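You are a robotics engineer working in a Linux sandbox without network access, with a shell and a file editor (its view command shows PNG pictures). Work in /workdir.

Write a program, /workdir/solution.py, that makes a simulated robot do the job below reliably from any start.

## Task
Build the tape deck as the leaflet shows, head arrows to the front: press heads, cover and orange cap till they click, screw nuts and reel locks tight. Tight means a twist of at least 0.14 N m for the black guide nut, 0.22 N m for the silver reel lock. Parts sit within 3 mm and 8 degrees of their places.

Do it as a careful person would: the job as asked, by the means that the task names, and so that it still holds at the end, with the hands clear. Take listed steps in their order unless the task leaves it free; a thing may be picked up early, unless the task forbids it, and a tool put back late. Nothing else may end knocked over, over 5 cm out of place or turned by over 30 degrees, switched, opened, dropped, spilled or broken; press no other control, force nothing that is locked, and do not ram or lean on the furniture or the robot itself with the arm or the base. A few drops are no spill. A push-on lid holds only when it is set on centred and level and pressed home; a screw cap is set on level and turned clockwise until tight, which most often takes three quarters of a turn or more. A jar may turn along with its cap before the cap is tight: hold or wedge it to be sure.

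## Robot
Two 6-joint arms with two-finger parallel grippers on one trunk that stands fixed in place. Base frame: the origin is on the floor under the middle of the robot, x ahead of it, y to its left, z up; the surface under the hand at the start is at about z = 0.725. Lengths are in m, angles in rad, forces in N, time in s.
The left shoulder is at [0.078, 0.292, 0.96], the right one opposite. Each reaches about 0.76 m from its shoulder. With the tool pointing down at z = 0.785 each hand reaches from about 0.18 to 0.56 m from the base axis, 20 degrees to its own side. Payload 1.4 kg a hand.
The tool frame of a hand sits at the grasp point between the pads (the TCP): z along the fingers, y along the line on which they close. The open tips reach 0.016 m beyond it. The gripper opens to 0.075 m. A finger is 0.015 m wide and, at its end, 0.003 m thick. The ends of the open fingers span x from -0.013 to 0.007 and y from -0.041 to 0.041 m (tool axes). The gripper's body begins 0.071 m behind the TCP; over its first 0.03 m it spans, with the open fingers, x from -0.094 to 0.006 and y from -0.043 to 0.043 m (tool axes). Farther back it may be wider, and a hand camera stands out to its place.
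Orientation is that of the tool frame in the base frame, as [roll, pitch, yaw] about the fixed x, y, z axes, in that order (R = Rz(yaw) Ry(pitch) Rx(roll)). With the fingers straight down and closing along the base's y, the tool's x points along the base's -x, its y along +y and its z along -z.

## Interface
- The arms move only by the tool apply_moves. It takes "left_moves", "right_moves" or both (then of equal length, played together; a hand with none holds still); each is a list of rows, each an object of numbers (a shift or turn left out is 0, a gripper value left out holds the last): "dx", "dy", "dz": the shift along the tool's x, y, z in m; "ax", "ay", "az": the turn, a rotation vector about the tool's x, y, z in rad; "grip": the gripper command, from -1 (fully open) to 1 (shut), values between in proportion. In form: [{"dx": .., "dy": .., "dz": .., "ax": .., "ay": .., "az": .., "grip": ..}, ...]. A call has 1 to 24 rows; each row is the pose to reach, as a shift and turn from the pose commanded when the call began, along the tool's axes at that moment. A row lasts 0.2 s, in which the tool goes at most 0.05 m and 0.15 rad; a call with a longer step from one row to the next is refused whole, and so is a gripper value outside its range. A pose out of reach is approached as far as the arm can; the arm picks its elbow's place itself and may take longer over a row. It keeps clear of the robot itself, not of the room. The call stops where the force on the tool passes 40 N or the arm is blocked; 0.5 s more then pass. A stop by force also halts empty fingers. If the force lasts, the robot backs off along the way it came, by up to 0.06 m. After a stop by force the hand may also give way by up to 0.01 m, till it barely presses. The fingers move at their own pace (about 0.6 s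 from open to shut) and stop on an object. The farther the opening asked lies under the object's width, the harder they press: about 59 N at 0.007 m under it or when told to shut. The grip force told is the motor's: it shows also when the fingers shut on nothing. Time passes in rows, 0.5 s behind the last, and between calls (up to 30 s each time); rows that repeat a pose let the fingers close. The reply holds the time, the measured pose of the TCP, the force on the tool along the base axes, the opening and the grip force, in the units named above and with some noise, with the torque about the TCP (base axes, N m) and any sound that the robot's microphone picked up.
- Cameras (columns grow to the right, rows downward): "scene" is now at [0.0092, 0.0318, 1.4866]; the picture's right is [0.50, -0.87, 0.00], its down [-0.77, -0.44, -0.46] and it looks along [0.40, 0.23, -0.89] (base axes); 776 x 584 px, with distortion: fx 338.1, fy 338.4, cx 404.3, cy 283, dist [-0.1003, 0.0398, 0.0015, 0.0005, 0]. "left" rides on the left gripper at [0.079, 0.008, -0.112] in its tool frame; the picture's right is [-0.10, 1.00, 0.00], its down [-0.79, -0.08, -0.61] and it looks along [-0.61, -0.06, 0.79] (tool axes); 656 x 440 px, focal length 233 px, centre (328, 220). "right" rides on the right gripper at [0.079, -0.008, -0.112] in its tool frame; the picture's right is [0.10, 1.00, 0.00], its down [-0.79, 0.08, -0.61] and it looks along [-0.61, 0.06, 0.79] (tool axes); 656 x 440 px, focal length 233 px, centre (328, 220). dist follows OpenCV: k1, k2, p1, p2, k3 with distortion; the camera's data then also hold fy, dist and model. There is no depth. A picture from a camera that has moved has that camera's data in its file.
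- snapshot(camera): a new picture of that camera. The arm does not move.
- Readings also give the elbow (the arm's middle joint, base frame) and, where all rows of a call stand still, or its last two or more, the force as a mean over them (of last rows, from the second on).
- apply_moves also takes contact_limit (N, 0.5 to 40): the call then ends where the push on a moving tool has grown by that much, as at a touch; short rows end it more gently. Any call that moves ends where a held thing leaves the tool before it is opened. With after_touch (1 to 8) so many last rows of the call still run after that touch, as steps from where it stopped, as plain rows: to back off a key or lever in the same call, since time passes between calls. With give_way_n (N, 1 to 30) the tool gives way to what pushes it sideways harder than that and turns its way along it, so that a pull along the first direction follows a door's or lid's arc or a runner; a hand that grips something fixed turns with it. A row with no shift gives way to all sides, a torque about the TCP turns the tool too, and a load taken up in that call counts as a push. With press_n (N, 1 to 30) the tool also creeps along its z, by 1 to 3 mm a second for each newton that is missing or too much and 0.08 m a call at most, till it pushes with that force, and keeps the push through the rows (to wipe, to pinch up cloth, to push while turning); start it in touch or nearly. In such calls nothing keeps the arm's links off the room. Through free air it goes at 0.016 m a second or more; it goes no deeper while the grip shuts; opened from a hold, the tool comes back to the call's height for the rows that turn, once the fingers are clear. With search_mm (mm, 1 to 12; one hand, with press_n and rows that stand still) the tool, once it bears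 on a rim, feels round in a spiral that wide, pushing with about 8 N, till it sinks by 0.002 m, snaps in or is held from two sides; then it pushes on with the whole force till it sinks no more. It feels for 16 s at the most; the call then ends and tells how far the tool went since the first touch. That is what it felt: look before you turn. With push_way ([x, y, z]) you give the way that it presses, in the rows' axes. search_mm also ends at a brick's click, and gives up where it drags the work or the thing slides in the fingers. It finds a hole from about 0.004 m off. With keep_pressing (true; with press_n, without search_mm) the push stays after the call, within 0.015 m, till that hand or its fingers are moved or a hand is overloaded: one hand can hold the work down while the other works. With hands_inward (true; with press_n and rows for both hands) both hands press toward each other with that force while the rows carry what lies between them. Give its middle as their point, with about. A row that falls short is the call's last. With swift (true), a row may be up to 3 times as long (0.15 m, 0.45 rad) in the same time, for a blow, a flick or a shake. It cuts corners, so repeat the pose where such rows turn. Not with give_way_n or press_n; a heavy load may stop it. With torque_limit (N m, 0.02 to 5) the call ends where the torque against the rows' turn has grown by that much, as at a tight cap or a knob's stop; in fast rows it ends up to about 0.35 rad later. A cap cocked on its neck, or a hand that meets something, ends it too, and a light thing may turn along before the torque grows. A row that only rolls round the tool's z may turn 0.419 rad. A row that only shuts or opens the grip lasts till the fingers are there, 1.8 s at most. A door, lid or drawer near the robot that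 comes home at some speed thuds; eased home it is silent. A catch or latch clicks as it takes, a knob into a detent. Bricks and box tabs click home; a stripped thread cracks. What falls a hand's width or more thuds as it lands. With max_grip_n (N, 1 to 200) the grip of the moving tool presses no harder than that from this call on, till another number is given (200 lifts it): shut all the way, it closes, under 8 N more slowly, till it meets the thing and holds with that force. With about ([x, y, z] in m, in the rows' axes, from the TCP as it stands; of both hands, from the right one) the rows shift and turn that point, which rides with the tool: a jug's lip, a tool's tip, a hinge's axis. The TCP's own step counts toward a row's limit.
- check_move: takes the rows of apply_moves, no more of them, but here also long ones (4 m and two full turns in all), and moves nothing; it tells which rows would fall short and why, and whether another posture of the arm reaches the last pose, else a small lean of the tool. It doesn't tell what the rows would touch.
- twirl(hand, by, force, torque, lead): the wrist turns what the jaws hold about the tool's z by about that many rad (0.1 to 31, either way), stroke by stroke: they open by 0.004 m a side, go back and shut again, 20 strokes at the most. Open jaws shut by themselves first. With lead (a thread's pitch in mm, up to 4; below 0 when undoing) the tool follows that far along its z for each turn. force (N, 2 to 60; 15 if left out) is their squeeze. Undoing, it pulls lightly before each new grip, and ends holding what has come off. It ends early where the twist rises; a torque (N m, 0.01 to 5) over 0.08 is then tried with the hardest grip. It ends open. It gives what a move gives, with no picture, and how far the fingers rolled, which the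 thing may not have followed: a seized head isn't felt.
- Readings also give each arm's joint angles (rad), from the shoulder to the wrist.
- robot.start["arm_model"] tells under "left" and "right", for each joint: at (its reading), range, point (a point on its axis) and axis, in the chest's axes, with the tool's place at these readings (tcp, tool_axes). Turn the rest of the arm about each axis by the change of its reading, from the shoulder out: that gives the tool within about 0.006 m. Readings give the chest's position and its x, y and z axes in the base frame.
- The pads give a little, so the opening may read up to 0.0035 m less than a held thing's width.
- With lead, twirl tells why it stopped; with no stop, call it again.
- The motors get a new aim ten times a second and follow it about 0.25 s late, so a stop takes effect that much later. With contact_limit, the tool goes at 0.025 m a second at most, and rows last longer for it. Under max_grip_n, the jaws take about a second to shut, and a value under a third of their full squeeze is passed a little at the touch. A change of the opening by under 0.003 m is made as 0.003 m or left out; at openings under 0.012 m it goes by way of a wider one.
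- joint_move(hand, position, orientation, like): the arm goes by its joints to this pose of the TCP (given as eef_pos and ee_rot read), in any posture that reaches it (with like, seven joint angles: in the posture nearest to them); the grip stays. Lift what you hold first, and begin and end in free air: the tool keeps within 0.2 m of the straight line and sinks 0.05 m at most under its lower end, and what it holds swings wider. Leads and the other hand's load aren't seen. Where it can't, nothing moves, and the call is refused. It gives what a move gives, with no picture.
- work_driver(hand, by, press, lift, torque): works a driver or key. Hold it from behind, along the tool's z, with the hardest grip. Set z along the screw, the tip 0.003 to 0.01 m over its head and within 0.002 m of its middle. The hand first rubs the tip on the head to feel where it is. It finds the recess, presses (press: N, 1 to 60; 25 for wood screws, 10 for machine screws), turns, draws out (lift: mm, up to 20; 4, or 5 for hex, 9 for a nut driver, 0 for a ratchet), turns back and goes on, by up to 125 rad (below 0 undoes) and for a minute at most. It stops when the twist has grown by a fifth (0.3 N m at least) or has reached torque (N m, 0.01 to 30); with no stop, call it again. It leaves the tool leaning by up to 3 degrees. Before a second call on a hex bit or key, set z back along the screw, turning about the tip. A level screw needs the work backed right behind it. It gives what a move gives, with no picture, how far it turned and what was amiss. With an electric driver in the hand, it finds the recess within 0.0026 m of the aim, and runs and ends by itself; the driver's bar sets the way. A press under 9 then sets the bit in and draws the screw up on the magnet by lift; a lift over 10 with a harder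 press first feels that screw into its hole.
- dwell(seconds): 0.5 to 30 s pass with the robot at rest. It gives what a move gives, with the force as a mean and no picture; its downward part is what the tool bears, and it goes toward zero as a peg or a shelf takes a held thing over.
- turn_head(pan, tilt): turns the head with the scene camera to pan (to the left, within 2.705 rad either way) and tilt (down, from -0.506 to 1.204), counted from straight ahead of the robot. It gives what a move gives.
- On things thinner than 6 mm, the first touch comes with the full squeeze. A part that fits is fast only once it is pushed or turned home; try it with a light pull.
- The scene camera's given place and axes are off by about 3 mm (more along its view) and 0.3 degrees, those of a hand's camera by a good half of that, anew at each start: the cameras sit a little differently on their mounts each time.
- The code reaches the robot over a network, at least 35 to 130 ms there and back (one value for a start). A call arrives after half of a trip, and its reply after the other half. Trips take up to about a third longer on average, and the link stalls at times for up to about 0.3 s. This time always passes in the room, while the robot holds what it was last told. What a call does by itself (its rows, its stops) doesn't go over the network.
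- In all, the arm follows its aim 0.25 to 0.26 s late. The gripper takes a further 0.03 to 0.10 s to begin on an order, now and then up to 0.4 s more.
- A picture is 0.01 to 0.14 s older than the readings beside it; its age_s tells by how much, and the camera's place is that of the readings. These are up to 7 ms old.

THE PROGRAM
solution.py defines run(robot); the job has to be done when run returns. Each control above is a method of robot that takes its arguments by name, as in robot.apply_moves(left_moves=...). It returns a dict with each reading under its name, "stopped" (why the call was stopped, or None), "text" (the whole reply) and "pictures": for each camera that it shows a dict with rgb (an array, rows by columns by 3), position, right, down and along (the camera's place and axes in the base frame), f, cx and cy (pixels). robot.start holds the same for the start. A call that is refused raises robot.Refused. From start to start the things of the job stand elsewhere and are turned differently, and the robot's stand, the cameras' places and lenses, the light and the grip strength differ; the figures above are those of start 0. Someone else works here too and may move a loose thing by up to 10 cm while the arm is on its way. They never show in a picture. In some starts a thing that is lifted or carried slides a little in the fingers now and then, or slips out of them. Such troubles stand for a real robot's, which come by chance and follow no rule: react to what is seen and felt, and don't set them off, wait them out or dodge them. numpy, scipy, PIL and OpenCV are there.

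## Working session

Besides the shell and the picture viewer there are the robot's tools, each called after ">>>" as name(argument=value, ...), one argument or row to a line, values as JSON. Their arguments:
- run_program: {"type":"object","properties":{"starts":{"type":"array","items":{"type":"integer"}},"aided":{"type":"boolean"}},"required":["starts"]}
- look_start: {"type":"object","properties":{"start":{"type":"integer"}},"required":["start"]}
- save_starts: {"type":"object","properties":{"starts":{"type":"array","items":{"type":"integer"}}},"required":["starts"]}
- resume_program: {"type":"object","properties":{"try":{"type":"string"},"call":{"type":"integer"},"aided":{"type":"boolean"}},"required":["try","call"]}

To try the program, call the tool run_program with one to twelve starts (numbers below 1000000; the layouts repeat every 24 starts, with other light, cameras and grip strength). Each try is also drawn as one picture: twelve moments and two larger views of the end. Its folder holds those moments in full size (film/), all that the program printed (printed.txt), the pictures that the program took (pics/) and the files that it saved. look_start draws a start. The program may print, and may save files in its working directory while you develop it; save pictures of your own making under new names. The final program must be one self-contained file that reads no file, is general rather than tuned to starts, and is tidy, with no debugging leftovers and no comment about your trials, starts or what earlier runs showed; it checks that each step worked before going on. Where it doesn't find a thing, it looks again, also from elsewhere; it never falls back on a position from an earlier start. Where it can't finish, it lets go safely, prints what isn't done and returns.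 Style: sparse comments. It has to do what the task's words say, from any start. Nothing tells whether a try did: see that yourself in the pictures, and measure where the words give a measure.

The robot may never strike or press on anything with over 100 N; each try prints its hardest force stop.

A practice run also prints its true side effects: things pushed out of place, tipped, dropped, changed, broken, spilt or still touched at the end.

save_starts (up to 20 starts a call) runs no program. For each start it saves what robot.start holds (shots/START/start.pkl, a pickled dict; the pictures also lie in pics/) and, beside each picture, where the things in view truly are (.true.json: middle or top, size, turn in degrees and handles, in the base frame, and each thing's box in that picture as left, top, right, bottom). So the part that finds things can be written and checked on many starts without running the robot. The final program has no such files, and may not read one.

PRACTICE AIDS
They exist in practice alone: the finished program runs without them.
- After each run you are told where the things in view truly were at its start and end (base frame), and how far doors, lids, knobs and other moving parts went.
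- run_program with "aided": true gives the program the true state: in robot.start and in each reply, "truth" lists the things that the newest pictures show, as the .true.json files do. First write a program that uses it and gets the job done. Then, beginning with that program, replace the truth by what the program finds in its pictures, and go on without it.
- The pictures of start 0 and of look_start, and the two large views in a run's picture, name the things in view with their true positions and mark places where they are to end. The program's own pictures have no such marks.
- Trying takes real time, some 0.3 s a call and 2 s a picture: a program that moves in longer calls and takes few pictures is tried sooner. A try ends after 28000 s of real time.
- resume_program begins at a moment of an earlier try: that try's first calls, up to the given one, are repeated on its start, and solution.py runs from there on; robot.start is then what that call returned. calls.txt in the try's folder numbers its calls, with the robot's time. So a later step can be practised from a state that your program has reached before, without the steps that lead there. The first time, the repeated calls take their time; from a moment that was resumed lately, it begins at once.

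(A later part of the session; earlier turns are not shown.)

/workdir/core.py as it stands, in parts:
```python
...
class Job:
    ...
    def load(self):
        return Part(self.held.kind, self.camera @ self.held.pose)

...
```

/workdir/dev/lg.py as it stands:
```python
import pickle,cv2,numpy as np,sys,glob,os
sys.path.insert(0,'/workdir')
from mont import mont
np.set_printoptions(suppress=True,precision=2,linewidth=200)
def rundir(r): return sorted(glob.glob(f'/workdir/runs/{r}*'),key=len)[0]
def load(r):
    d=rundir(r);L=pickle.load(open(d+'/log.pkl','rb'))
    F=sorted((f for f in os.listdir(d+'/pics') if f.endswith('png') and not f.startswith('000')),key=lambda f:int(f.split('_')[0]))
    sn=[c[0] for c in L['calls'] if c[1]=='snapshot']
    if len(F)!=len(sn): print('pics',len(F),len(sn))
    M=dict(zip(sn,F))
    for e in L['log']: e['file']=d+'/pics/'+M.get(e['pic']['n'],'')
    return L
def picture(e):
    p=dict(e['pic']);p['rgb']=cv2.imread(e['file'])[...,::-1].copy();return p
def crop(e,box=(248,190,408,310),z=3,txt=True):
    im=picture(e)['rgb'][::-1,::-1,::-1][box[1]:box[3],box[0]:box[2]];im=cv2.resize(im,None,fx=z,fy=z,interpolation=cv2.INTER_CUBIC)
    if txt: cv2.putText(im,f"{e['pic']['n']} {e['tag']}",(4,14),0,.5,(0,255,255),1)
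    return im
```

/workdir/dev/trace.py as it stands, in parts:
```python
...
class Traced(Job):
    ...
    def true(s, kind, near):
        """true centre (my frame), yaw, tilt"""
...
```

```bash
cd /workdir && sed -n 322,376p src/50_job.py; cat runs/011_start3/out.txt | cut -c1-260
```

```text
    def press(self, step, force):
        self.arm.bear(self.load.centre, PRESS, force=force)
        self.go()
        self.arm.ease()

    def set_on(self, step, place):
        """Gets the held part on to its pin, and clicks it home if it is such a part."""
        arm, kind = self.arm, step.kind
        turn = yaw_of(inv(self.seat(step)) @ place.pose @ inv(arm.pose) @ self.load.pose)
        if kind.turns:
            turn = min(kind.turns, key=lambda other: abs(wrap(other - turn)))
        arm.travel(lift(place.pose, step.pin + 14), CRUISE)
        heights, turns = (14, 4, 4, 4, 4), (.5, 2, 2 if kind.turns else .01)
        shifts = (.6, .4, 1.)
        for k, aside in enumerate([(0, 5)] * (step.fixing == "screw") + PECKS):
            self.line_up(step, turn, put(spin(heading_of(place.pose)), (*aside, 0)), heights, (shifts, turns))
            depth = self.peck(step)
            if step.fixing == "click":
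                if depth > 1.5 or k:
                    arm.heard = ""
                    for force in (20, 32):
                        self.press(step, force)
                        if "snap" in arm.heard:
                            return self.go()
            elif depth > (3.5 if step.fixing is None else 1.3 if k else np.inf):
                return
            if abs(depth) < 4:
                self.taken = inv(self.camera) @ lift(self.load.pose, depth)
                self.held.pose, shifts = self.taken, (1.5, .5, .15)
            heights = heights[-4:]
            arm.ease()
            arm.line(lift(arm.goal, 7 + max(0, depth)), 8)
        raise Setback("it does not go on")

    def lower(self, step):
        self.arm.line(lift(self.arm.goal, -self.offset(step)[2]), 5)
        self.arm.shake()
        self.go()
        if self.offset(step)[2] > 2.5:
            self.press(step, 8)
            self.go()

    def tighten(self, step, foot):
        """Twists the part until it bears more than the leaflet's torque; tells whether it did."""
        arm, start = self.arm, heading_of(self.arm.pose)
        for _ in range(12):
            before = heading_of(arm.pose)
            arm.bear(foot, (.5, 1, 1), force=1, torque=step.torque + .2)
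            self.go(max_grip_n=40)
            if wrap(before - heading_of(arm.pose)) < .3 * DEG:
                return True
        return False

    def screw(self, step, place):
0 layout 3
5    look start 408 0.88  [-0.04 -0.37 -0.07]
7    look start 391 0.87  [-0.88 -1.56 -0.57]
9    look start 343 0.82  [-0.02  0.79  0.04]
12    look survey 35 1.0 NOT ALIGNED [0. 0. 0.]
15    look survey 38 0.9 NOT ALIGNED [0. 0. 0.]
17    look survey 117 0.87  [-0.09 -0.89  1.04]
19    look survey 0 0 NOT ALIGNED [0. 0. 0.]
22    look survey 0 0 NOT ALIGNED [0. 0. 0.]
25    look survey 338 0.87  [-0.2  -1.33 -0.43]
25 SURVEY [] head cover 0.98 [512.   3. 752.] t0; rubber pinch roller 0.99 [454.   8. 744.] t0; empty gold reel 0.85 [606.   3. 748.] t0; red record head 0.94 [515. 599. 748.] t0; silver reel lock 0.91 [456. -52. 744.] t0; black erase head 0.92 [515. 545. 749.
25 == 4 capstan sleeve clock 72.6 cpu 20.34
27    look above 30 0.7 NOT ALIGNED [0. 0. 0.]
27  inspect 0.72 moved [5.9 0.8 1.1] true-est [-5.3 -0.2 -1.6] yaw 96 tilt 0/0 []
27 SETBACK there is no way to take hold of it
28 == 4 capstan sleeve clock 83.7 cpu 23.89
28 SETBACK there is no way to take hold of it
29 == 2 green playback head clock 89.0 cpu 26.74
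31    look above 56 0.74  [-1.51 -1.49 -0.21]
31  inspect 0.86 moved [-3.5 -3.2  0.9] true-est [-3.6 -1.  -1.6] yaw 0 tilt 0/0 []
31  plan True [508. 474. 749.] pitch 0.03 take 25.12 39.5 [ 26.  67. -40. -26.  -2.  67.] place 39.81 39.5 [ -9.  35.   7. -40.  -2. -76.]
33    look pick 38 0.61 NOT ALIGNED [0. 0. 0.]
35    look pick 48 0.75  [-0.02 -0.95 -0.88]
35   load 0.99 change [1.1 0.3 0.2] true-est [-3.  -0.9 -0.7] yaw -0 tilt 0/0 offset 
35  picked 20.7 tool-take [-1.76 -1.19  0.25]
38    look hover 218 0.87  [0.14 0.01 0.2 ]
38   load 0.83 change [-0.   0.1 -0.1] true-est [0.4 1.4 1.7] yaw -1 tilt 0/0 offset [ 0.9  0.5 20.8]
40    look hover 201 0.86  [-0.04  0.58 -0.06]
40   load 0.85 change [ 0.  0. -0.] true-est [0.4 1.1 1.4] yaw -1 tilt 0/1 offset [-0.3 -0.2  9.1]
41  PECK [0. 0. 0.] depth 0.89 offset [1.02 1.31 5.11] F [ 4.6 -0.9  2.4]
42    truth peck [2.  1.  5.5] -91 0
44    look hover 196 0.84  [ 0.04 -0.01  0.23]
44   load 0.84 change [ 0.   0.6 -0. ] true-est [0.5 1.  1.1] yaw -1 tilt 1/1 offset [-0.4 -0.   9.4]
45  PECK [0. 0. 0.] depth 0.32 offset [1.43 0.35 5.68] F [ 0.9 -0.8  3.3]
46    truth peck [ 2.1 -0.   6.5] -91 0
47  PRESS 20 '' [1.62 0.69 6.04]
48  PRESS 32 '' [1.28 1.05 6.  ]
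50    look hover 199 0.87  [ 0.14 -0.22 -0.1 ]
50   load 0.84 change [ 0.   0.2 -0. ] true-est [ 1.  0. -0.] yaw -1 tilt 1/1 offset [ 0.1 -2.1  9.5]
52    look hover 199 0.86  [-0.2  -0.2  -0.01]
52   load 0.85 change [ 0.  0. -0.] true-est [0.3 0.4 0.8] yaw -1 tilt 1/1 offset [-0.3 -1.4  9.7]
53  PECK [ 0.  -1.3  0. ] depth -0.12 offset [ 1.07 -1.58  6.12] F [ 0.9 -0.6  4.3]
54    truth peck [ 2.1 -1.   6.5] -91 0
55  PRESS 20 '' [ 0.93 -1.38  6.03]
56  PRESS 32 '' [ 0.69 -1.73  6.05]
58    look hover 194 0.84  [-0.06 -0.81 -0.01]
58   load 0.83 change [-0.  -0.1  0. ] true-est [0.9 0.8 0.3] yaw -1 tilt 1/1 offset [-0.9 -0.8  9.2]
60    look hover 204 0.88  [-0.04 -0.04  0.12]
60   load 0.87 change [0.  0.1 0. ] true-est [0.9 0.1 0.8] yaw -1 tilt 1/1 offset [0.2 0.9 9.7]
61  PECK [-0.   1.3  0. ] depth 0.22 offset [1.51 0.65 5.78] F [ 2.4 -0.3  3.5]
62    truth peck [3.  1.  5.5] -91 1
63  PRESS 20 '' [ 1.73 -0.06  6.51]
64  PRESS 32 '' [1.26 0.98 6.26]
66    look hover 195 0.86  [-0.04 -0.48 -0.03]
66   load 0.82 change [-0.   0.1 -0. ] true-est [0.8 0.7 0.7] yaw -1 tilt 1/1 offset [ 1.2 -1.8  8.7]
68    look hover 200 0.88  [ 0.05  0.18 -0.  ]
68   load 0.81 change [0.  0.1 0. ] true-est [0.9 0.2 0.8] yaw -1 tilt 1/1 offset [ 1.2 -0.1  8.7]
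69  PECK [1.3 0.  0. ] depth 0.16 offset [2.99 0.83 5.84] F [-2.6  0.6  3.3]
70    truth peck [4.1 1.  6.5] -91 1
71  PRESS 20 '' [3.08 0.38 6.5 ]
72  PRESS 32 '' [3.1  0.96 6.49]
74    look hover 200 0.86  [ 0.04  0.22 -0.  ]
74   load 0.82 change [ 0.   0.1 -0. ] true-est [ 1.  -0.1 -0.1] yaw -1 tilt 1/1 offset [-3.   0.1  7.7]
76    look hover 199 0.85  [ 0.01 -0.05 -0.07]
76   load 0.84 change [ 0. -0. -0.] true-est [0.4 0.4 0.1] yaw -1 tilt 1/1 offset [-0.3 -0.4  9.4]
78    look hover 200 0.87  [-0.11  0.14  0.02]
78   load 0.84 change [-0.  -0.1 -0. ] true-est [0.8 0.1 0.2] yaw -1 tilt 1/1 offset [ 0.3 -0.2 10.3]
80    look hover 197 0.85  [0.17 0.62 0.04]
80   load 0.85 change [-0.   0.2  0. ] true-est [0.6 0.5 0.5] yaw -1 tilt 1/1 offset [-0.5  0.6 10. ]
81  PECK [-1.3 -0.   0. ] depth -0.2 offset [-0.65  0.11  6.2 ] F [-0.1 -0.2  3.1]
82    truth peck [ 0.1 -0.   5.5] -91 1
83    !! apply_moves None {'heard': 'snap'}
83  PRESS 20 'snap' [-1.57  1.   -0.22]
87    look after 256 0.82  [ 0.17 -0.49  0.04]
87  SITS green playback head 0.82 [-0.29  0.03  0.73] truth (array([ 0. , -0. ,  0.5]), -1, 0)
87 == 5 rubber pinch roller clock 179.2 cpu 28.65
89    look above 19 1.0 NOT ALIGNED [0. 0. 0.]
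89  inspect 0.93 moved [-2.2 -1.6 -0.5] true-est [1.4 1.6 0.7] yaw -90 tilt 0/0 [('guide roller', 0.28), ('brass spacer', 0.87)]
89  plan True [452.   6. 743.] pitch 0.04 take 31.7 46.0 [-41.  64. -32. -31.  -2. -75.] place 39.44 46.0 [-12.  42.  -4. -36.  -2.  16.]
91    look pick 8 1.0 NOT ALIGNED [0. 0. 0.]
93    look pick 8 1.0 NOT ALIGNED [0. 0. 0.]
95    look pick 8 1.0 NOT ALIGNED [0. 0. 0.]
95   load 0.74 change [-0.7 -0.1 -0.1] true-est [1.4 2.2 0.7] yaw -90 tilt 0/1 offset 
95  picked 26.6 tool-take [ 0.79 -0.26 -0.63]
98    look hover 296 0.85  [ 0.45 -0.12 -0.14]
98   load 0.86 change [ 0.2  0.1 -0.5] true-est [-0.6  0.4  1.4] yaw -90 tilt 0/1 offset [ 0.2 -1.4 37.6]
100    look hover 287 0.87  [-0.07 -0.38 -0.06]
100   load 0.85 change [ 0. -0. -0.] true-est [-0.8  0.1  2.2] yaw -90 tilt 1/0 offset [ 0.2 -1.2 27.8]
102    look hover 288 0.87  [-0.11 -0.49 -0.06]
102   load 0.85 change [-0.1 -0.   0.1] true-est [-0.5 -0.1  1.9] yaw -90 tilt 2/1 offset [ 0.8  0.  28.1]
103  PECK [0. 0. 0.] depth 5.9 offset [ 0.8   0.05 18.1 ] F [-1.7  0.2  0.7]
104    truth peck [ 0.2 -0.  20. ] 30 1
105  lowered [ 1.09 -0.49  0.47] [ 3.6 -1.3  1.7]
108    look after 295 0.81  [ 0.75  0.62 -0.29]
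108  SITS rubber pinch roller 0.68 [0.02 0.1  1.39] truth (array([ 0., -0.,  2.]), 120, 0)
108 == 6 orange roller cap clock 210.7 cpu 29.87
110    look above 97 0.8  [-1.88 -0.76 -1.17]
110  inspect 0.82 moved [-4.8 -4.6 -0.9]  []
110  plan True [452. 511. 742.] pitch 0.03 take 23.97 38.0 [ 29.  65. -34. -30.  -3.   5.] place 33.97 38.0 [-13.  41.  -6. -33.  -2.   2.]
112    look pick 57 0.81  [-0.36 -0.45 -0.48]
114    look pick 57 0.85  [-0.49  0.14 -0.33]
116    look pick 58 0.87  [-0.58  0.1  -0.41]
118    look pick 53 0.84  [ 0.09  0.09 -0.07]
118   load 0.51 change [ 2.4  1.1 -3.9]  offset 
118  picked 17.8 tool-take [-0.39  2.37  1.29]
121    look hover 285 0.84  [ 1.71  0.68 -1.74]
121   load 0.19 change [-0.3  0.  -0.1]  offset [ 9.3 -1.6 19.8]
123    look hover 281 0.83  [ 0.24 -0.35 -0.35]
123   load 0.4 change [ 2.3 -0.7  0.9]  offset [10.1 -2.7 13.7]
125    look hover 274 0.81  [ 0.05 -0.09 -0.01]
125   load 0.38 change [ 0. -0.  0.]  offset [ 9.4 -2.6 11. ]
127    look hover 272 0.81  [ 0.21  0.01 -0.06]
127   load 0.28 change [-2.2  0.7 -0.8]  offset [ 9.  -2.6 11.7]
129    look hover 276 0.82  [-0.08 -0.78 -0.05]
129   load 0.34 change [ 2.2 -0.7  0.8]  offset [ 8.  -3.5 12.1]
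130  PECK [0. 0. 0.] depth 4.15 offset [ 3.76 -1.59  4.85] F [1.4 0.5 1. ]
132  PRESS 20 '' [ 7.43 -1.63 -7.03]
133  PRESS 32 '' [ 7.64 -1.48 -7.27]
135    look hover 280 0.82  [ 0.77  0.5  -0.54]
135   load 0.35 change [ 0.   0.  -1.8]  offset [ 9.9 -2.3  7.4]
137    look hover 281 0.83  [ 0.06 -0.04 -0.16]
137   load 0.38 change [-0.1  0.   1.8]  offset [11.2 -3.1 12.7]
139    look hover 281 0.83  [ 0.32  0.16 -0.05]
139   load 0.38 change [-0.  0. -0.]  offset [10.7 -3.2 13.2]
141    look hover 285 0.84  [-0.23 -0.57 -0.22]
141   load 0.41 change [-0. -0.  0.]  offset [11.5 -3.3 15.5]
142  PECK [0. 0. 0.] depth 7.36 offset [ 2.64 -1.28  1.64] F [-0.3  0.7 -0.1]
144  PRESS 20 '' [ 6.94 -2.06 -7.52]
145  PRESS 32 '' [ 7.6  -2.57 -7.45]
147    look hover 278 0.82  [ 0.63  0.09 -0.55]
147   load 0.45 change [-0.2  0.1 -2. ]  offset [11.7 -3.9  9.6]
149    look hover 275 0.82  [ 0.21  0.11 -0.05]
149   load 0.37 change [-2.   0.6  1.2]  offset [12.  -2.9 11.9]
151    look hover 274 0.81  [-0.1  -0.53 -0.12]
151   load 0.34 change [ 2.2 -0.7  0.8]  offset [ 9.5 -3.6 12. ]
153    look hover 283 0.83  [0.14 0.27 0.04]
153   load 0.38 change [ 0.  0. -0.]  offset [11.1 -2.4 12.7]
154  PECK [ 1.3 -0.3  0. ] depth 6.51 offset [ 4.3  -0.09  2.49] F [-2.8  0.5 -1.3]
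156  PRESS 20 '' [ 7.64 -0.55 -7.27]
157  PRESS 32 '' [ 7.62 -1.49 -7.44]
159    look hover 273 0.81  [ 0.7   0.27 -0.53]
159   load 0.37 change [ 0. -0.  0.]  offset [ 9.1 -2.6 12.8]
161    look hover 275 0.81  [ 0.01 -0.18  0.01]
161   load 0.37 change [ 0. -0.  0.]  offset [ 9.1 -2.1 11.8]
163    look hover 282 0.83  [0.22 0.18 0.06]
163   load 0.37 change [-0.  0. -0.]  offset [ 9.4 -2.6 12.2]
165    look hover 281 0.83  [-0.18 -0.31 -0.1 ]
165   load 0.39 change [-0.4  0.1  1.7]  offset [ 8.6 -2.3 12.3]
166  PECK [-1.3  0.3  0. ] depth 5.34 offset [ 1.19 -1.07  3.66] F [-0.6  0.  -0.4]
168  PRESS 20 '' [ 7.08 -1.79 -5.88]
169  PRESS 32 '' [ 7.16 -3.05 -5.32]
171    look hover 275 0.81  [ 0.59 -0.04 -0.39]
171   load 0.36 change [ 0.3  0.  -3.6]  offset [10.3 -2.4  8. ]
173    look hover 278 0.82  [-0.07 -0.52 -0.03]
173   load 0.37 change [-2.1  0.6  1.1]  offset [ 9.3 -1.3 11.6]
175    look hover 275 0.81  [-0.01 -0.16 -0.01]
175   load 0.31 change [-0.  0. -0.]  offset [ 6.5 -0.6 12.6]
177    look hover 287 0.85  [ 0.29  0.07 -0.04]
177   load 0.37 change [ 2.1 -0.7 -1. ]  offset [10.5 -1.6 12.9]
178  PECK [0.3 1.3 0. ] depth 8.05 offset [ 2.88 -0.42  0.95] F [-0.7  0.4 -2.5]
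180  PRESS 20 '' [ 7.13 -1.96 -9.65]
181  PRESS 32 '' [ 8.12 -1.35 -9.28]
183    look hover 283 0.84  [ 0.93  0.6  -0.42]
183   load 0.37 change [-2.   0.6  1.1]  offset [ 8.  -3.6 11. ]
185    look hover 279 0.83  [-0.17 -0.49  0.09]
185   load 0.37 change [ 1.7 -0.6  2.5]  offset [ 7.8 -4.2 14.5]
187    look hover 280 0.83  [ 0.15 -0.04 -0.12]
187   load 0.41 change [ 0.4 -0.1 -1.7]  offset [11.3 -4.3 12.8]
189    look hover 286 0.84  [-0.04 -0.04  0.  ]
189   load 0.38 change [-0.4  0.1  1.7]  offset [10.  -3.7 14.7]
190  PECK [-0.3 -1.3  0. ] depth 5.84 offset [ 2.94 -1.92  3.16] F [0.7 0.2 0.8]
192  PRESS 20 '' [ 6.81 -1.27 -5.88]
193  PRESS 32 '' [ 7.49 -1.9  -5.71]
195    look hover 280 0.83  [ 0.47 -0.34 -0.35]
195   load 0.34 change [-1.7  0.6 -2.5]  offset [ 9.9 -3.1  7.7]
197    look hover 285 0.84  [ 0.   -0.24 -0.05]
197   load 0.39 change [ 0.  -0.   0.1]  offset [ 8.7 -3.2 12.1]
199    look hover 279 0.83  [ 0.1  -0.4  -0.07]
199   load 0.35 change [ 2.1 -0.7  0.8]  offset [13.3 -3.5 14.1]
201    look hover 286 0.84  [ 0.06  0.69 -0.09]
201   load 0.31 change [-2.2  0.7 -0.9]  offset [10.2 -1.1 11.2]
202  PECK [ 2.5 -0.7  0. ] depth 6.31 offset [ 5.59 -1.05  2.69] F [1.1 0.2 0.5]
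204  PRESS 20 '' [13.56 -1.53 -7.74]
205  PRESS 32 '' [ 16.14  -3.78 -10.39]
207    look hover 276 0.82  [ 0.35 -0.58 -0.22]
207   load 0.31 change [ 0.6 -0.2  0.5]  offset [ 4.4 -2.8 10.2]
209    look hover 282 0.83  [ 0.12 -0.16 -0.15]
209   load 0.38 change [-0.1  0.  -0.1]  offset [ 2.1 -1.1 11.6]
211    look hover 281 0.83  [ 0.15  0.07 -0.05]
211   load 0.42 change [ 1.5 -0.5 -1.6]  offset [ 5.7 -1.5 12.6]
213    look hover 290 0.86  [ 0.28  1.02 -0.01]
213   load 0.38 change [-0.1 -0.  -0. ]  offset [10.3 -1.  13.4]
214  PECK [-2.5  0.7  0. ] depth 8.11 offset [-0.26  0.73  0.89] F [-2.6  0.5  0. ]
216  PRESS 20 '' [ 0.94  1.3  -2.15]
217    !! apply_moves stopped in row 8 (left hand): the force on the tool passed its limit at 40 N (the readings are from after the stop); the commanded pose is now the measured one {'stops so far': '1, the hardest at 40 N', 'stopped in row 8 (left hand)': 'th
217 SETBACK stopped in row 8 (left hand): the force on the tool passed its limit at 40 N (the readings are from after the stop); the commanded pose is now the measured one
218    !! apply_moves None {'stops so far': '1, the hardest at 40 N'}
219    !! apply_moves None {'stops so far': '1, the hardest at 40 N'}
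220    !! apply_moves None {'stops so far': '1, the hardest at 40 N'}
221    look above 91 0.68  [0.38 1.64 1.59]
221  inspect 0.56 moved [-3.4  5.5  3.3]  [('orange roller cap', 0.32)]
221 == 6 orange roller cap clock 387.2 cpu 34.78
222    !! apply_moves None {'stops so far': '1, the hardest at 40 N'}
223    look above 102 0.72  [-0.29 -0.51  0.21]
223  inspect 0.47 moved [ 0.6 -1.1 -1.3]  [('orange roller cap', 0.31)]
223  plan False [308.  95. 733.] pitch 35.0 take 35.37 38.0 [ -36.   26.   59. -118.   -5.   -0.] place 22.94 38.0 [  2.  35.  37. -55.  -2.   3.]
224    !! apply_moves None {'stops so far': '1, the hardest at 40 N'}
225    look pick 37 0.77 NOT ALIGNED [0. 0. 0.]
225 SETBACK it is not between the fingers
226    !! apply_moves stopped in row 4 (left hand): the force on the tool passed its limit at 42 N (the readings are from after the stop); the commanded pose is now the measured one {'stops so far': '2, the hardest at 42 N', 'stopped in row 4 (left hand)': 'th
226 Traceback (most recent call last):
  File "solution.py", line 1733, in body
    try: job.mount(step); break
         ~~~~~~~~~^^^^^^
  File "solution.py", line 1704, in mount
    s.step = LEAFLET.index(step); P('==', s.step, step.kind.name, 'clock', s.robot.clock, 'cpu', _time.process_time()); Job.mount(s, step)
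                                                                                                                        ~~~~~~~~~^^^^^^^^^
  File "solution.py", line 1575, in mount
    place = self.fetch(step)
  File "solution.py", line 1443, in fetch
    self.pick(part, take)
    ~~~~~~~~~^^^^^^^^^^^^
  File "solution.py", line 1679, in pick
    s.tag = 'pick'; Job.pick(s, part, take); P(' picked', s.arm.opening, 'tool-take', twist(take.pose, s.arm.pose)[:3])
                    ~~~~~~~~^^^^^^^^^^^^^^^
  File "solution.py", line 1400, in pick
    raise Setback("it is not between the fingers")
<run_path>.Setback: it is not between the fingers

During handling of the above exception, another exception occurred:

Traceback (most recent call last):
  File "solution.py", line 1710, in traced
    try: body(job(robot))
         ~~~~^^^^^^^^^^^^
  File "solution.py", line 1734, in body
    except Setback as e: job.setback(e); job.recover()
                                         ~~~~~~~~~~~^^
  File "solution.py", line 1593, in recover
    self.release(max(arm.jaws, 40))
    ~~~~~~~~~~~~^^^^^^^^^^^^^^^^^^^
  File "solution.py", line 1424, in release
    self.go()
    ~~~~~~~^^
  File "solution.py", line 1232, in go
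    raise Setback(stopped)
<run_path>.Setback: stopped in row 4 (left hand): the force on the tool passed its limit at 42 N (the readings are from after the stop); the commanded pose is now the measured one

226 END 399.4 38.54
```

```bash
cd /workdir && cat runs/011_start2/out.txt | cut -c1-230
```

```text
0 layout 2
5    look start 413 0.89  [-0.04  0.06  0.07]
7    look start 366 0.82  [ 0.31 -1.47 -0.44]
9    look start 347 0.82  [-0.41  1.7  -0.19]
12    look survey 35 0.92 NOT ALIGNED [0. 0. 0.]
15    look survey 41 1.0  [ 1.03 -1.69  0.2 ]
17    look survey 120 0.91  [ 1.5  -0.12  1.18]
19    look survey 4 0.44 NOT ALIGNED [0. 0. 0.]
22    look survey 0 0 NOT ALIGNED [0. 0. 0.]
25    look survey 358 0.91  [-0.56  0.61 -1.26]
25 SURVEY [] head cover 0.98 [510.  -2. 752.] t0; rubber pinch roller 0.99 [453.   3. 744.] t0; empty gold reel 0.84 [605.  -3. 748.] t0; black erase head 0.96 [512. 536. 748.] t0; silver reel lock 0.93 [454. -56. 744.] t0; green 
25 == 7 brass spacer clock 68.7 cpu 22.92
27    look above 0 0 NOT ALIGNED [0. 0. 0.]
27  inspect 0.89 moved [ 3.3 -3.4  0.9] true-est [-2.6 -2.7 -1.2] yaw 107 tilt 0/0 []
27  plan True [414. 705. 731.] pitch 14.96 take 21.61 32.0 [ 49.  71. -45. -41.   1.  -4.] place 32.41 32.0 [ 14.  31.  15. -60.   2.   0.]
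29    look pick 0 0 NOT ALIGNED [0. 0. 0.]
31    look pick 0 0 NOT ALIGNED [0. 0. 0.]
33    look pick 0 0 NOT ALIGNED [0. 0. 0.]
35    look pick 0 0 NOT ALIGNED [0. 0. 0.]
35   load 0.78 change [0.1 0.1 0.1] true-est [ 0.1 -3.  -1.3] yaw 108 tilt 2/0 offset 
35  picked 13.6 tool-take [-1.72 -0.6   2.32]
37    look hover 335 0.85  [-0.85  0.52  0.27]
37   load 0.89 change [ 0.1  0.  -0. ] true-est [-0.8 -0.1  0.5] yaw 108 tilt 1/1 offset [-0.7  1.2 49.5]
39    look hover 327 0.88  [-0.11 -0.23 -0.18]
39   load 0.88 change [-0.  -0.1  0. ] true-est [-0.8 -0.2 -0.1] yaw 108 tilt 2/1 offset [-0.9  0.3 38.1]
41    look hover 326 0.87  [0.03 0.35 0.06]
41   load 0.9 change [-0.  0.  0.] true-est [-0.5 -0.6  0.5] yaw 108 tilt 2/1 offset [-0.2  0.7 38.5]
43    look hover 333 0.88  [-0.05 -0.16 -0.17]
43   load 0.9 change [-0.  -0.  -0.1] true-est [-0.9 -0.8  0.5] yaw 108 tilt 1/1 offset [ 2.2 -0.1 40.5]
45    look hover 325 0.88  [ 0.25 -0.48  0.11]
45   load 0.89 change [ 0. -0.  0.] true-est [-1.  -0.5  0. ] yaw 108 tilt 2/1 offset [ 0.3 -1.4 38. ]
46  PECK [0. 0. 0.] depth 4.38 offset [ 1.5   0.16 30.62] F [0.5 0.5 0.8]
47    truth peck [ 1.2 -0.9 31. ] 78 1
48  lowered [ 0.96  0.79 -0.37] [-0.4 -1.2  0.7]
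51    look after 326 0.89  [ 0.02 -0.83 -0.22]
51  SITS brass spacer 0.52 [-0.03 -0.12 -0.22] truth (array([ 1., -0., -0.]), 168, 0)
51 == 9 guide roller clock 111.4 cpu 25.06
53    look above 103 0.84  [-0.26  0.78 -1.17]
53  inspect None [('guide roller', 0.38)]
55    look above 56 0.8  [ 0.18  1.58 -0.69]
55  inspect None [('guide roller', 0.52)]
55 SETBACK there is no way to take hold of it
56 == 9 guide roller clock 124.5 cpu 30.02
56 SETBACK there is no way to take hold of it
57 == 1 red record head clock 128.1 cpu 31.22
59    look above 154 0.75  [-0.03  0.16 -0.54]
59  inspect 0.99 moved [-0.6 -1.   0. ] true-est [ 0.4 -1.  -1.8] yaw 1 tilt 0/0 [('black erase head', 0.28), ('green playback head', 0.25)]
59  plan True [512. 586. 748.] pitch 20.03 take 27.15 36.0 [ 34.  66. -38. -40. -14. -48.] place 32.64 36.0 [ -1.  24.  23. -67.   1.   0.]
61    look pick 104 0.64  [-0.11 -0.1  -0.28]
63    look pick 98 0.61  [-0.05  0.09 -0.14]
65    look pick 98 0.61  [ 0.09 -0.08 -0.05]
65   load 0.86 change [0.5 0.2 0.1] true-est [ 0.7 -0.7  0.2] yaw -0 tilt 0/1 offset 
65  picked 17.1 tool-take [-0.15  0.62 -0.34]
68    look hover 374 0.89  [ 0.11 -0.16  0.5 ]
68   load 0.9 change [ 0.   0.  -0.1] true-est [-0.3 -0.1 -0.2] yaw 0 tilt 0/1 offset [-0.6  0.2 19.7]
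70    look hover 356 0.88  [-0.03  0.07  0.04]
70   load 0.89 change [ 0.  0. -0.] true-est [-0.2  0.1  0.1] yaw -0 tilt 0/1 offset [-0.7 -0.1 10.4]
72    look hover 356 0.88  [ 0.08 -0.31  0.13]
72   load 0.89 change [ 0. -0.  0.] true-est [-0.2 -0.7  0.2] yaw -0 tilt 1/0 offset [ 0.3 -0.3 10.3]
73  PECK [0. 0. 0.] depth 0.23 offset [0.71 0.08 5.77] F [-0.8  0.6  3.9]
74    truth peck [0.1 0.  5.5] -90 1
76    look hover 349 0.87  [0.22 0.18 0.21]
76   load 0.89 change [-0.4  0.  -0. ] true-est [ 0.2 -0.2 -0.2] yaw 1 tilt 0/1 offset [-2.2  1.2  8.7]
78    look hover 351 0.87  [-0.13  0.45 -0.04]
78   load 0.9 change [-0. -0.  0.] true-est [-0.4 -0.   0. ] yaw -0 tilt 0/1 offset [-0.5  1.   9.5]
80    look hover 351 0.87  [-0.17 -0.03 -0.13]
80   load 0.91 change [-0.  0.  0.] true-est [-0.2 -0.2 -0.3] yaw 0 tilt 1/0 offset [ 0.3 -0.8  9.8]
82    look hover 355 0.88  [-0.02 -0.2   0.02]
82   load 0.89 change [-0. -0. -0.] true-est [-0.2 -0.5 -0.6] yaw 0 tilt 1/0 offset [ 0.3 -0.5 10.1]
83  PECK [0. 0. 0.] depth -0.39 offset [ 1.82 -1.34  6.39] F [0.8 0.8 4.9]
84    truth peck [ 2.1 -1.   6.5] -89 1
85  PRESS 20 '' [ 2.03 -1.96  6.75]
86  PRESS 32 '' [ 4.   -1.7   5.18]
88    look hover 356 0.88  [ 0.16 -0.3   0.14]
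88   load 0.89 change [ 1.6 -0.1  0. ] true-est [-2.7 -0.1  0.9] yaw 1 tilt 4/3 offset [ 3.3 -0.9  9.6]
90    look hover 337 0.83  [-0.41 -0.74 -0.13]
90   load 0.85 change [ 0. -0. -0.] true-est [-2.6 -0.3  0.9] yaw 1 tilt 2/1 offset [-1.4  0.4  8.6]
92    look hover 365 0.89  [0.22 0.26 0.15]
92   load 0.83 change [-0. -0. -0.] true-est [-2.1 -0.5  0.5] yaw 1 tilt 2/1 offset [ 1.1  1.5 10.1]
94    look hover 353 0.87  [-0.15  0.67 -0.14]
94   load 0.88 change [-3.8  0.1  2. ] true-est [ 0.8 -0.6 -1.3] yaw 1 tilt 2/6 offset [-3.8  0.6 11.9]
95  PECK [ 1.3 -0.   0. ] depth -1.26 offset [ 3.14 -0.01  7.26] F [-0.4 -0.2  6.1]
96    truth peck [ 6.1 -0.   5.4] -89 1
97  PRESS 20 '' [3.34 1.19 7.11]
98  PRESS 32 '' [5.88 1.51 4.99]
100    look hover 348 0.85  [-0.25 -0.03 -0.06]
100   load 0.75 change [-1.1 -0.   2.3] true-est [ 1.6 -0.6 -1.3] yaw 1 tilt 3/9 offset [-6.1  0.7 10. ]
102    look hover 362 0.86  [-0.13  0.2  -0.21]
102   load 0.69 change [ 0.  -0.1 -0. ] true-est [ 1.6 -0.4 -1.1] yaw 1 tilt 6/1 offset [-1.5  0.4  9.6]
103  PECK [-1.3  0.   0. ] depth -1.92 offset [ 6.08 -0.33  7.92] F [-1.5 -0.3  4.7]
104    truth peck [ 8.1 -0.   7.4] -89 7
105  PRESS 20 '' [6.5  1.03 8.19]
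106    !! apply_moves stopped in row 13 (left hand): the arm was blocked; the commanded pose is now the measured one {'left hand out of reach, approached as far as the arm can': "row 12 (row 12: the arm would meet the robot's body
106 SETBACK stopped in row 13 (left hand): the arm was blocked; the commanded pose is now the measured one
107    !! apply_moves None {'left hand out of reach, approached as far as the arm can': "row 12 (row 12: the arm would meet the robot's body; short by 0.009 m and 0.0 rad)", 'stops so far': 1}
108    !! apply_moves None {'heard': 'thud', 'stops so far': 1}
109    !! apply_moves None {'stops so far': 1}
110    look above 210 0.71  [-1.12  0.68 -1.  ]
110  inspect None []
110 == 1 red record head clock 210.1 cpu 33.47
111    !! apply_moves None {'stops so far': 1}
112    look survey 40 0.98 NOT ALIGNED [0. 0. 0.]
112 SURVEY [] head cover 0.98 [510.  -2. 752.] t0; rubber pinch roller 0.99 [453.   3. 744.] t0; empty gold reel 0.84 [605.  -3. 748.] t0; black erase head 0.96 [512. 536. 748.] t0; silver reel lock 0.93 [454. -56. 744.] t0; green
113    !! apply_moves None {'left hand out of reach, approached as far as the arm can': 'row 4 (row 4: joint 4 at its end (1 is at the shoulder); short by 0.004 m and 0.052 rad)', 'stops so far': 1}
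114    look above 8 0.11 NOT ALIGNED [0. 0. 0.]
114  inspect 0.60 moved [ 7.6 14.1  0.4] true-est [ -1.1 -17.8   3.1] yaw -160 tilt 90/90 []
115    !! apply_moves None {'left hand out of reach, approached as far as the arm can': 'row 1 (row 1: joint 4 at its end (1 is at the shoulder); short by 0.024 m and 0.0 rad)', 'stops so far': 1}
116    look above 25 0.21 NOT ALIGNED [0. 0. 0.]
116  inspect None []
117    !! apply_moves None {'left hand out of reach, approached as far as the arm can': 'row 1 (row 1: joint 4 at its end (1 is at the shoulder); short by 0.019 m and 0.0 rad)', 'stops so far': 1}
118    look survey 25 0.26 NOT ALIGNED [0. 0. 0.]
118 SURVEY [] head cover 0.98 [510.  -2. 752.] t0; rubber pinch roller 0.99 [453.   3. 744.] t0; empty gold reel 0.84 [605.  -3. 748.] t0; black erase head 0.96 [512. 536. 748.] t0; silver reel lock 0.93 [454. -56. 744.] t0; green
119    !! apply_moves None {'left hand out of reach, approached as far as the arm can': 'row 1 (row 1: joint 4 at its end (1 is at the shoulder); short by 0.004 m and 0.087 rad)', 'stops so far': 1}
120    look above 22 0.24 NOT ALIGNED [0. 0. 0.]
120  inspect 0.63 moved [ 6.  11.7  0.3] true-est [  3.7 -10.3   1.3] yaw -178 tilt 90/90 []
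121    !! apply_moves None {'left hand out of reach, approached as far as the arm can': 'row 1 (row 1: joint 4 at its end (1 is at the shoulder); short by 0.02 m and 0.0 rad)', 'stops so far': 1}
122    look above 20 0.2 NOT ALIGNED [0. 0. 0.]
122  inspect 0.61 moved [ 1.7  2.6 -1.6] true-est [  2.  -13.    2.9] yaw 140 tilt 90/90 []
123    !! apply_moves None {'left hand out of reach, approached as far as the arm can': 'row 1 (row 1: joint 4 at its end (1 is at the shoulder); short by 0.027 m and 0.0 rad)', 'stops so far': 1}
124    look above 20 0.14 NOT ALIGNED [0. 0. 0.]
124  inspect None []
125    !! apply_moves None {'left hand out of reach, approached as far as the arm can': 'row 1 (row 1: joint 4 at its end (1 is at the shoulder); short by 0.023 m and 0.0 rad)', 'stops so far': 1}
126    look survey 44 0.41 NOT ALIGNED [0. 0. 0.]
126 SURVEY [] head cover 0.98 [510.  -2. 752.] t0; rubber pinch roller 0.99 [453.   3. 744.] t0; empty gold reel 0.84 [605.  -3. 748.] t0; black erase head 0.96 [512. 536. 748.] t0; silver reel lock 0.93 [454. -56. 744.] t0; full 
127    !! apply_moves None {'stops so far': 1}
128    look above 34 0.2 NOT ALIGNED [0. 0. 0.]
128  inspect None []
129    !! apply_moves None {'stops so far': 1}
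130    look survey 17 0.15 NOT ALIGNED [0. 0. 0.]
130 SURVEY [] head cover 0.98 [510.  -2. 752.] t0; rubber pinch roller 0.99 [453.   3. 744.] t0; empty gold reel 0.84 [605.  -3. 748.] t0; black erase head 0.96 [512. 536. 748.] t0; silver reel lock 0.93 [454. -56. 744.] t0; full 
131    !! apply_moves None {'stops so far': 1}
132    look above 59 0.32 NOT ALIGNED [0. 0. 0.]
132  inspect None []
133    !! apply_moves None {'stops so far': 1}
134    look survey 17 0.15 NOT ALIGNED [0. 0. 0.]
134 SURVEY [] head cover 0.98 [510.  -2. 752.] t0; rubber pinch roller 0.99 [453.   3. 744.] t0; empty gold reel 0.84 [605.  -3. 748.] t0; black erase head 0.96 [512. 536. 748.] t0; silver reel lock 0.93 [454. -56. 744.] t0; full 
135    !! apply_moves None {'stops so far': 1}
136    look above 31 0.23 NOT ALIGNED [0. 0. 0.]
136  inspect 0.44 moved [8.2 8.  2.5] true-est [-0.9 -6.6  1. ] yaw -12 tilt 90/0 []
136 SETBACK it does not keep still
137    !! apply_moves None {'stops so far': 1}
138    !! apply_moves None {'stops so far': 1}
139    !! apply_moves None {'left hand out of reach, approached as far as the arm can': 'row 7 (row 7: joint 4 at its end (1 is at the shoulder); short by 0.018 m and 0.035 rad)', 'stops so far': 1}
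139 END 286.1 69.73
```

```bash
cd /workdir && python dev/show.py 011_start3 110 116 118 121 123 129 131 135 141 && echo ok
```

```text
ok
```

View /workdir/v/a.png

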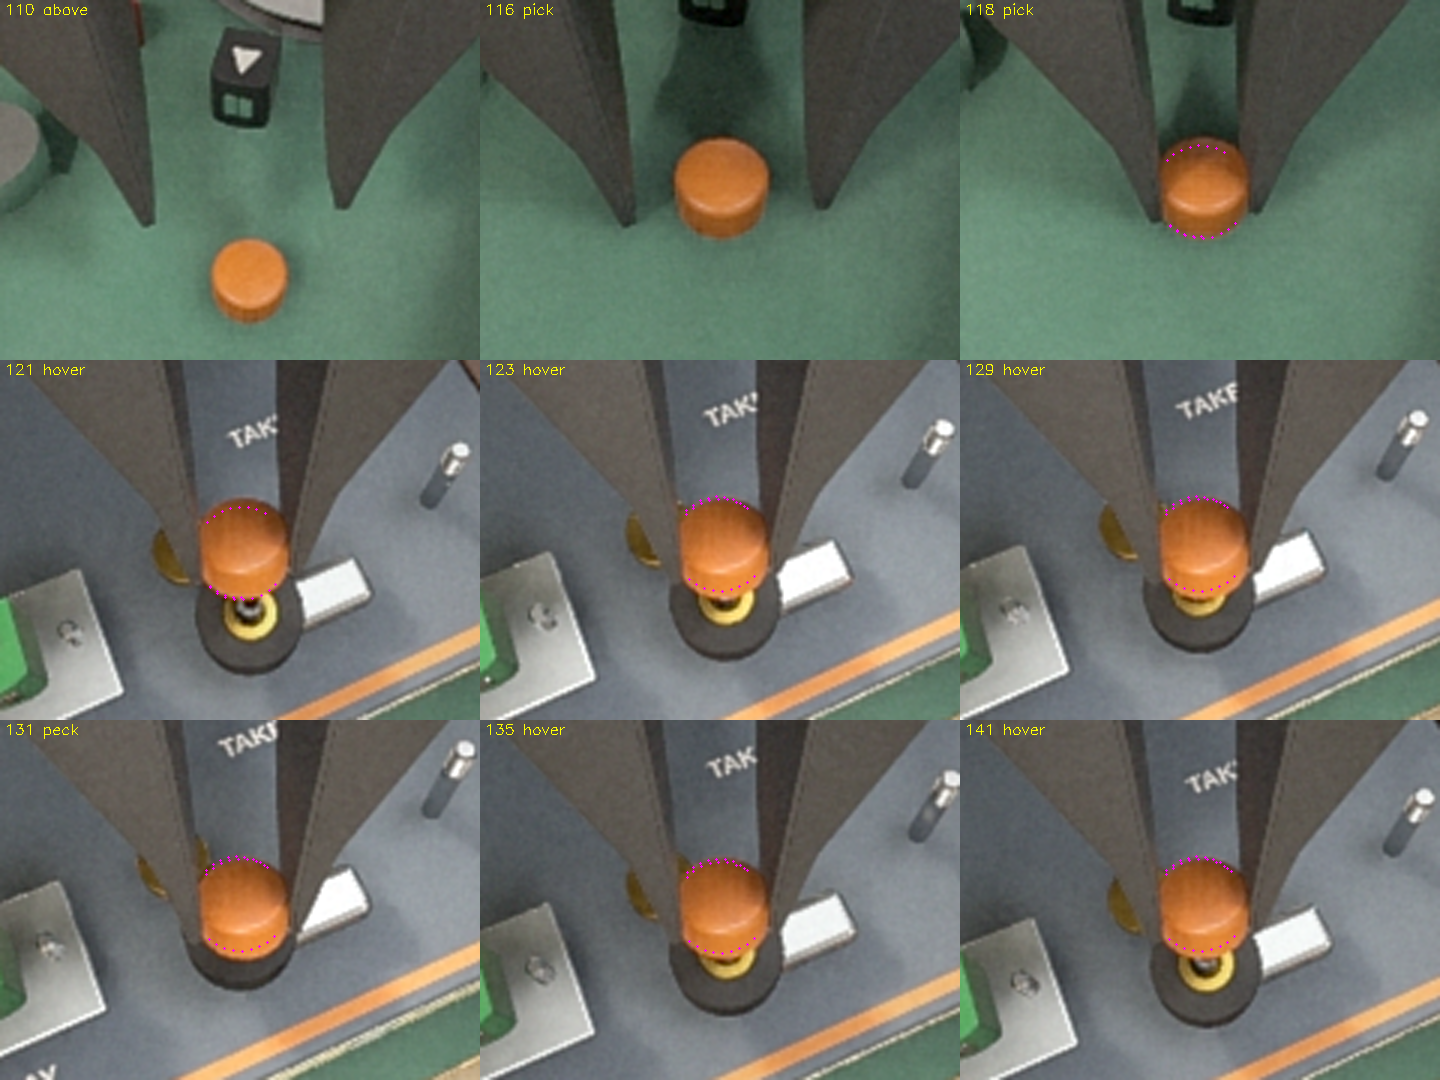

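```bash
cd /workdir && python - <<'E'
import json,glob,collections
S=collections.defaultdict(list)
for f in glob.glob('shots/*/pics/*.true.json'):
    d=json.load(open(f))
    for t in (d if isinstance(d,list) else d.get('things',[])):
        S[t['name']].append(t)
for k,v in S.items(): print(k,len(v),v[0])
E
grep -n "orange\|cover" runs/011_start3/printed.txt | head; ls runs/011_start3 runs/011_start3/pics | head -30
```

```text
bare tape deck 72 {'name': 'bare tape deck', 'centre': [0.51, 0.27, 0.784], 'size': [0.346, 0.244, 0.094], 'yaw': -90.0, 'tilt': 0, 'foot_top_z': [0.737, 0.83], 'box': [277, 184, 459, 315]}
brass spacer 141 {'name': 'brass spacer', 'centre': [0.359, 0.599, 0.73], 'size': [0.015, 0.014, 0.01], 'yaw': 143.0, 'tilt': 0, 'foot_top_z': [0.725, 0.735], 'box': [216, 262, 224, 270]}
guide roller 144 {'name': 'guide roller', 'centre': [0.315, 0.643, 0.733], 'size': [0.026, 0.026, 0.016], 'yaw': 24.0, 'tilt': 0, 'foot_top_z': [0.725, 0.741], 'box': [187, 269, 201, 282]}
capstan sleeve 72 {'name': 'capstan sleeve', 'centre': [0.655, 0.094, 0.748], 'size': [0.013, 0.012, 0.022], 'yaw': 96.0, 'tilt': 0, 'foot_top_z': [0.737, 0.759], 'box': [458, 216, 464, 226]}
rubber pinch roller 72 {'name': 'rubber pinch roller', 'centre': [0.453, 0.007, 0.744], 'size': [0.028, 0.028, 0.014], 'yaw': -90.0, 'tilt': 0, 'foot_top_z': [0.737, 0.751], 'box': [470, 294, 483, 308]}
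full silver reel 72 {'name': 'full silver reel', 'centre': [0.605, 0.538, 0.748], 'size': [0.127, 0.127, 0.022], 'yaw': -90.0, 'tilt': 0, 'foot_top_z': [0.737, 0.759], 'box': [264, 176, 314, 215]}
empty gold reel 72 {'name': 'empty gold reel', 'centre': [0.605, 0.002, 0.748], 'size': [0.127, 0.127, 0.022], 'yaw': -90.0, 'tilt': 0, 'foot_top_z': [0.737, 0.759], 'box': [466, 225, 521, 271]}
black guide nut 144 {'name': 'black guide nut', 'centre': [0.398, 0.591, 0.743], 'size': [0.026, 0.026, 0.013], 'yaw': -90.0, 'tilt': 0, 'foot_top_z': [0.737, 0.75], 'box': [223, 245, 236, 257]}
silver reel lock 144 {'name': 'silver reel lock', 'centre': [0.455, 0.592, 0.744], 'size': [0.032, 0.032, 0.014], 'yaw': -90.0, 'tilt': 0, 'foot_top_z': [0.737, 0.751], 'box': [234, 226, 249, 239]}
black erase head 72 {'name': 'black erase head', 'centre': [0.51, 0.537, 0.747], 'size': [0.018, 0.022, 0.021], 'yaw': -78.0, 'tilt': 0, 'foot_top_z': [0.737, 0.758], 'box': [266, 214, 277, 227]}
red record head 72 {'name': 'red record head', 'centre': [0.51, 0.589, 0.747], 'size': [0.018, 0.022, 0.021], 'yaw': -105.0, 'tilt': 0, 'foot_top_z': [0.737, 0.758], 'box': [247, 208, 260, 222]}
green playback head 72 {'name': 'green playback head', 'centre': [0.505, 0.472, 0.747], 'size': [0.018, 0.022, 0.021], 'yaw': 89.0, 'tilt': 0, 'foot_top_z': [0.737, 0.758], 'box': [287, 222, 298, 234]}
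head cover 3 {'name': 'head cover', 'centre': [0.511, 0.002, 0.751], 'size': [0.112, 0.038, 0.028], 'yaw': -90.0, 'tilt': 0, 'foot_top_z': [0.737, 0.765], 'box': [465, 232, 513, 261]}
5:.recover()
7:  File "solution.py", line 1593, in recover
runs/011_start3:
calls.txt
film
film.png
log.pkl
out.txt
pics
printed.txt
solution.py

runs/011_start3/pics:
000_left.json
000_left.png
000_right.json
000_right.png
000_scene.json
000_scene.png
004_scene.json
004_scene.png
007_left.json
007_left.png
009_left.json
009_left.png
012_left.json
012_left.png
016_left.json
016_left.png
020_left.json
020_left.png
023_left.json
```

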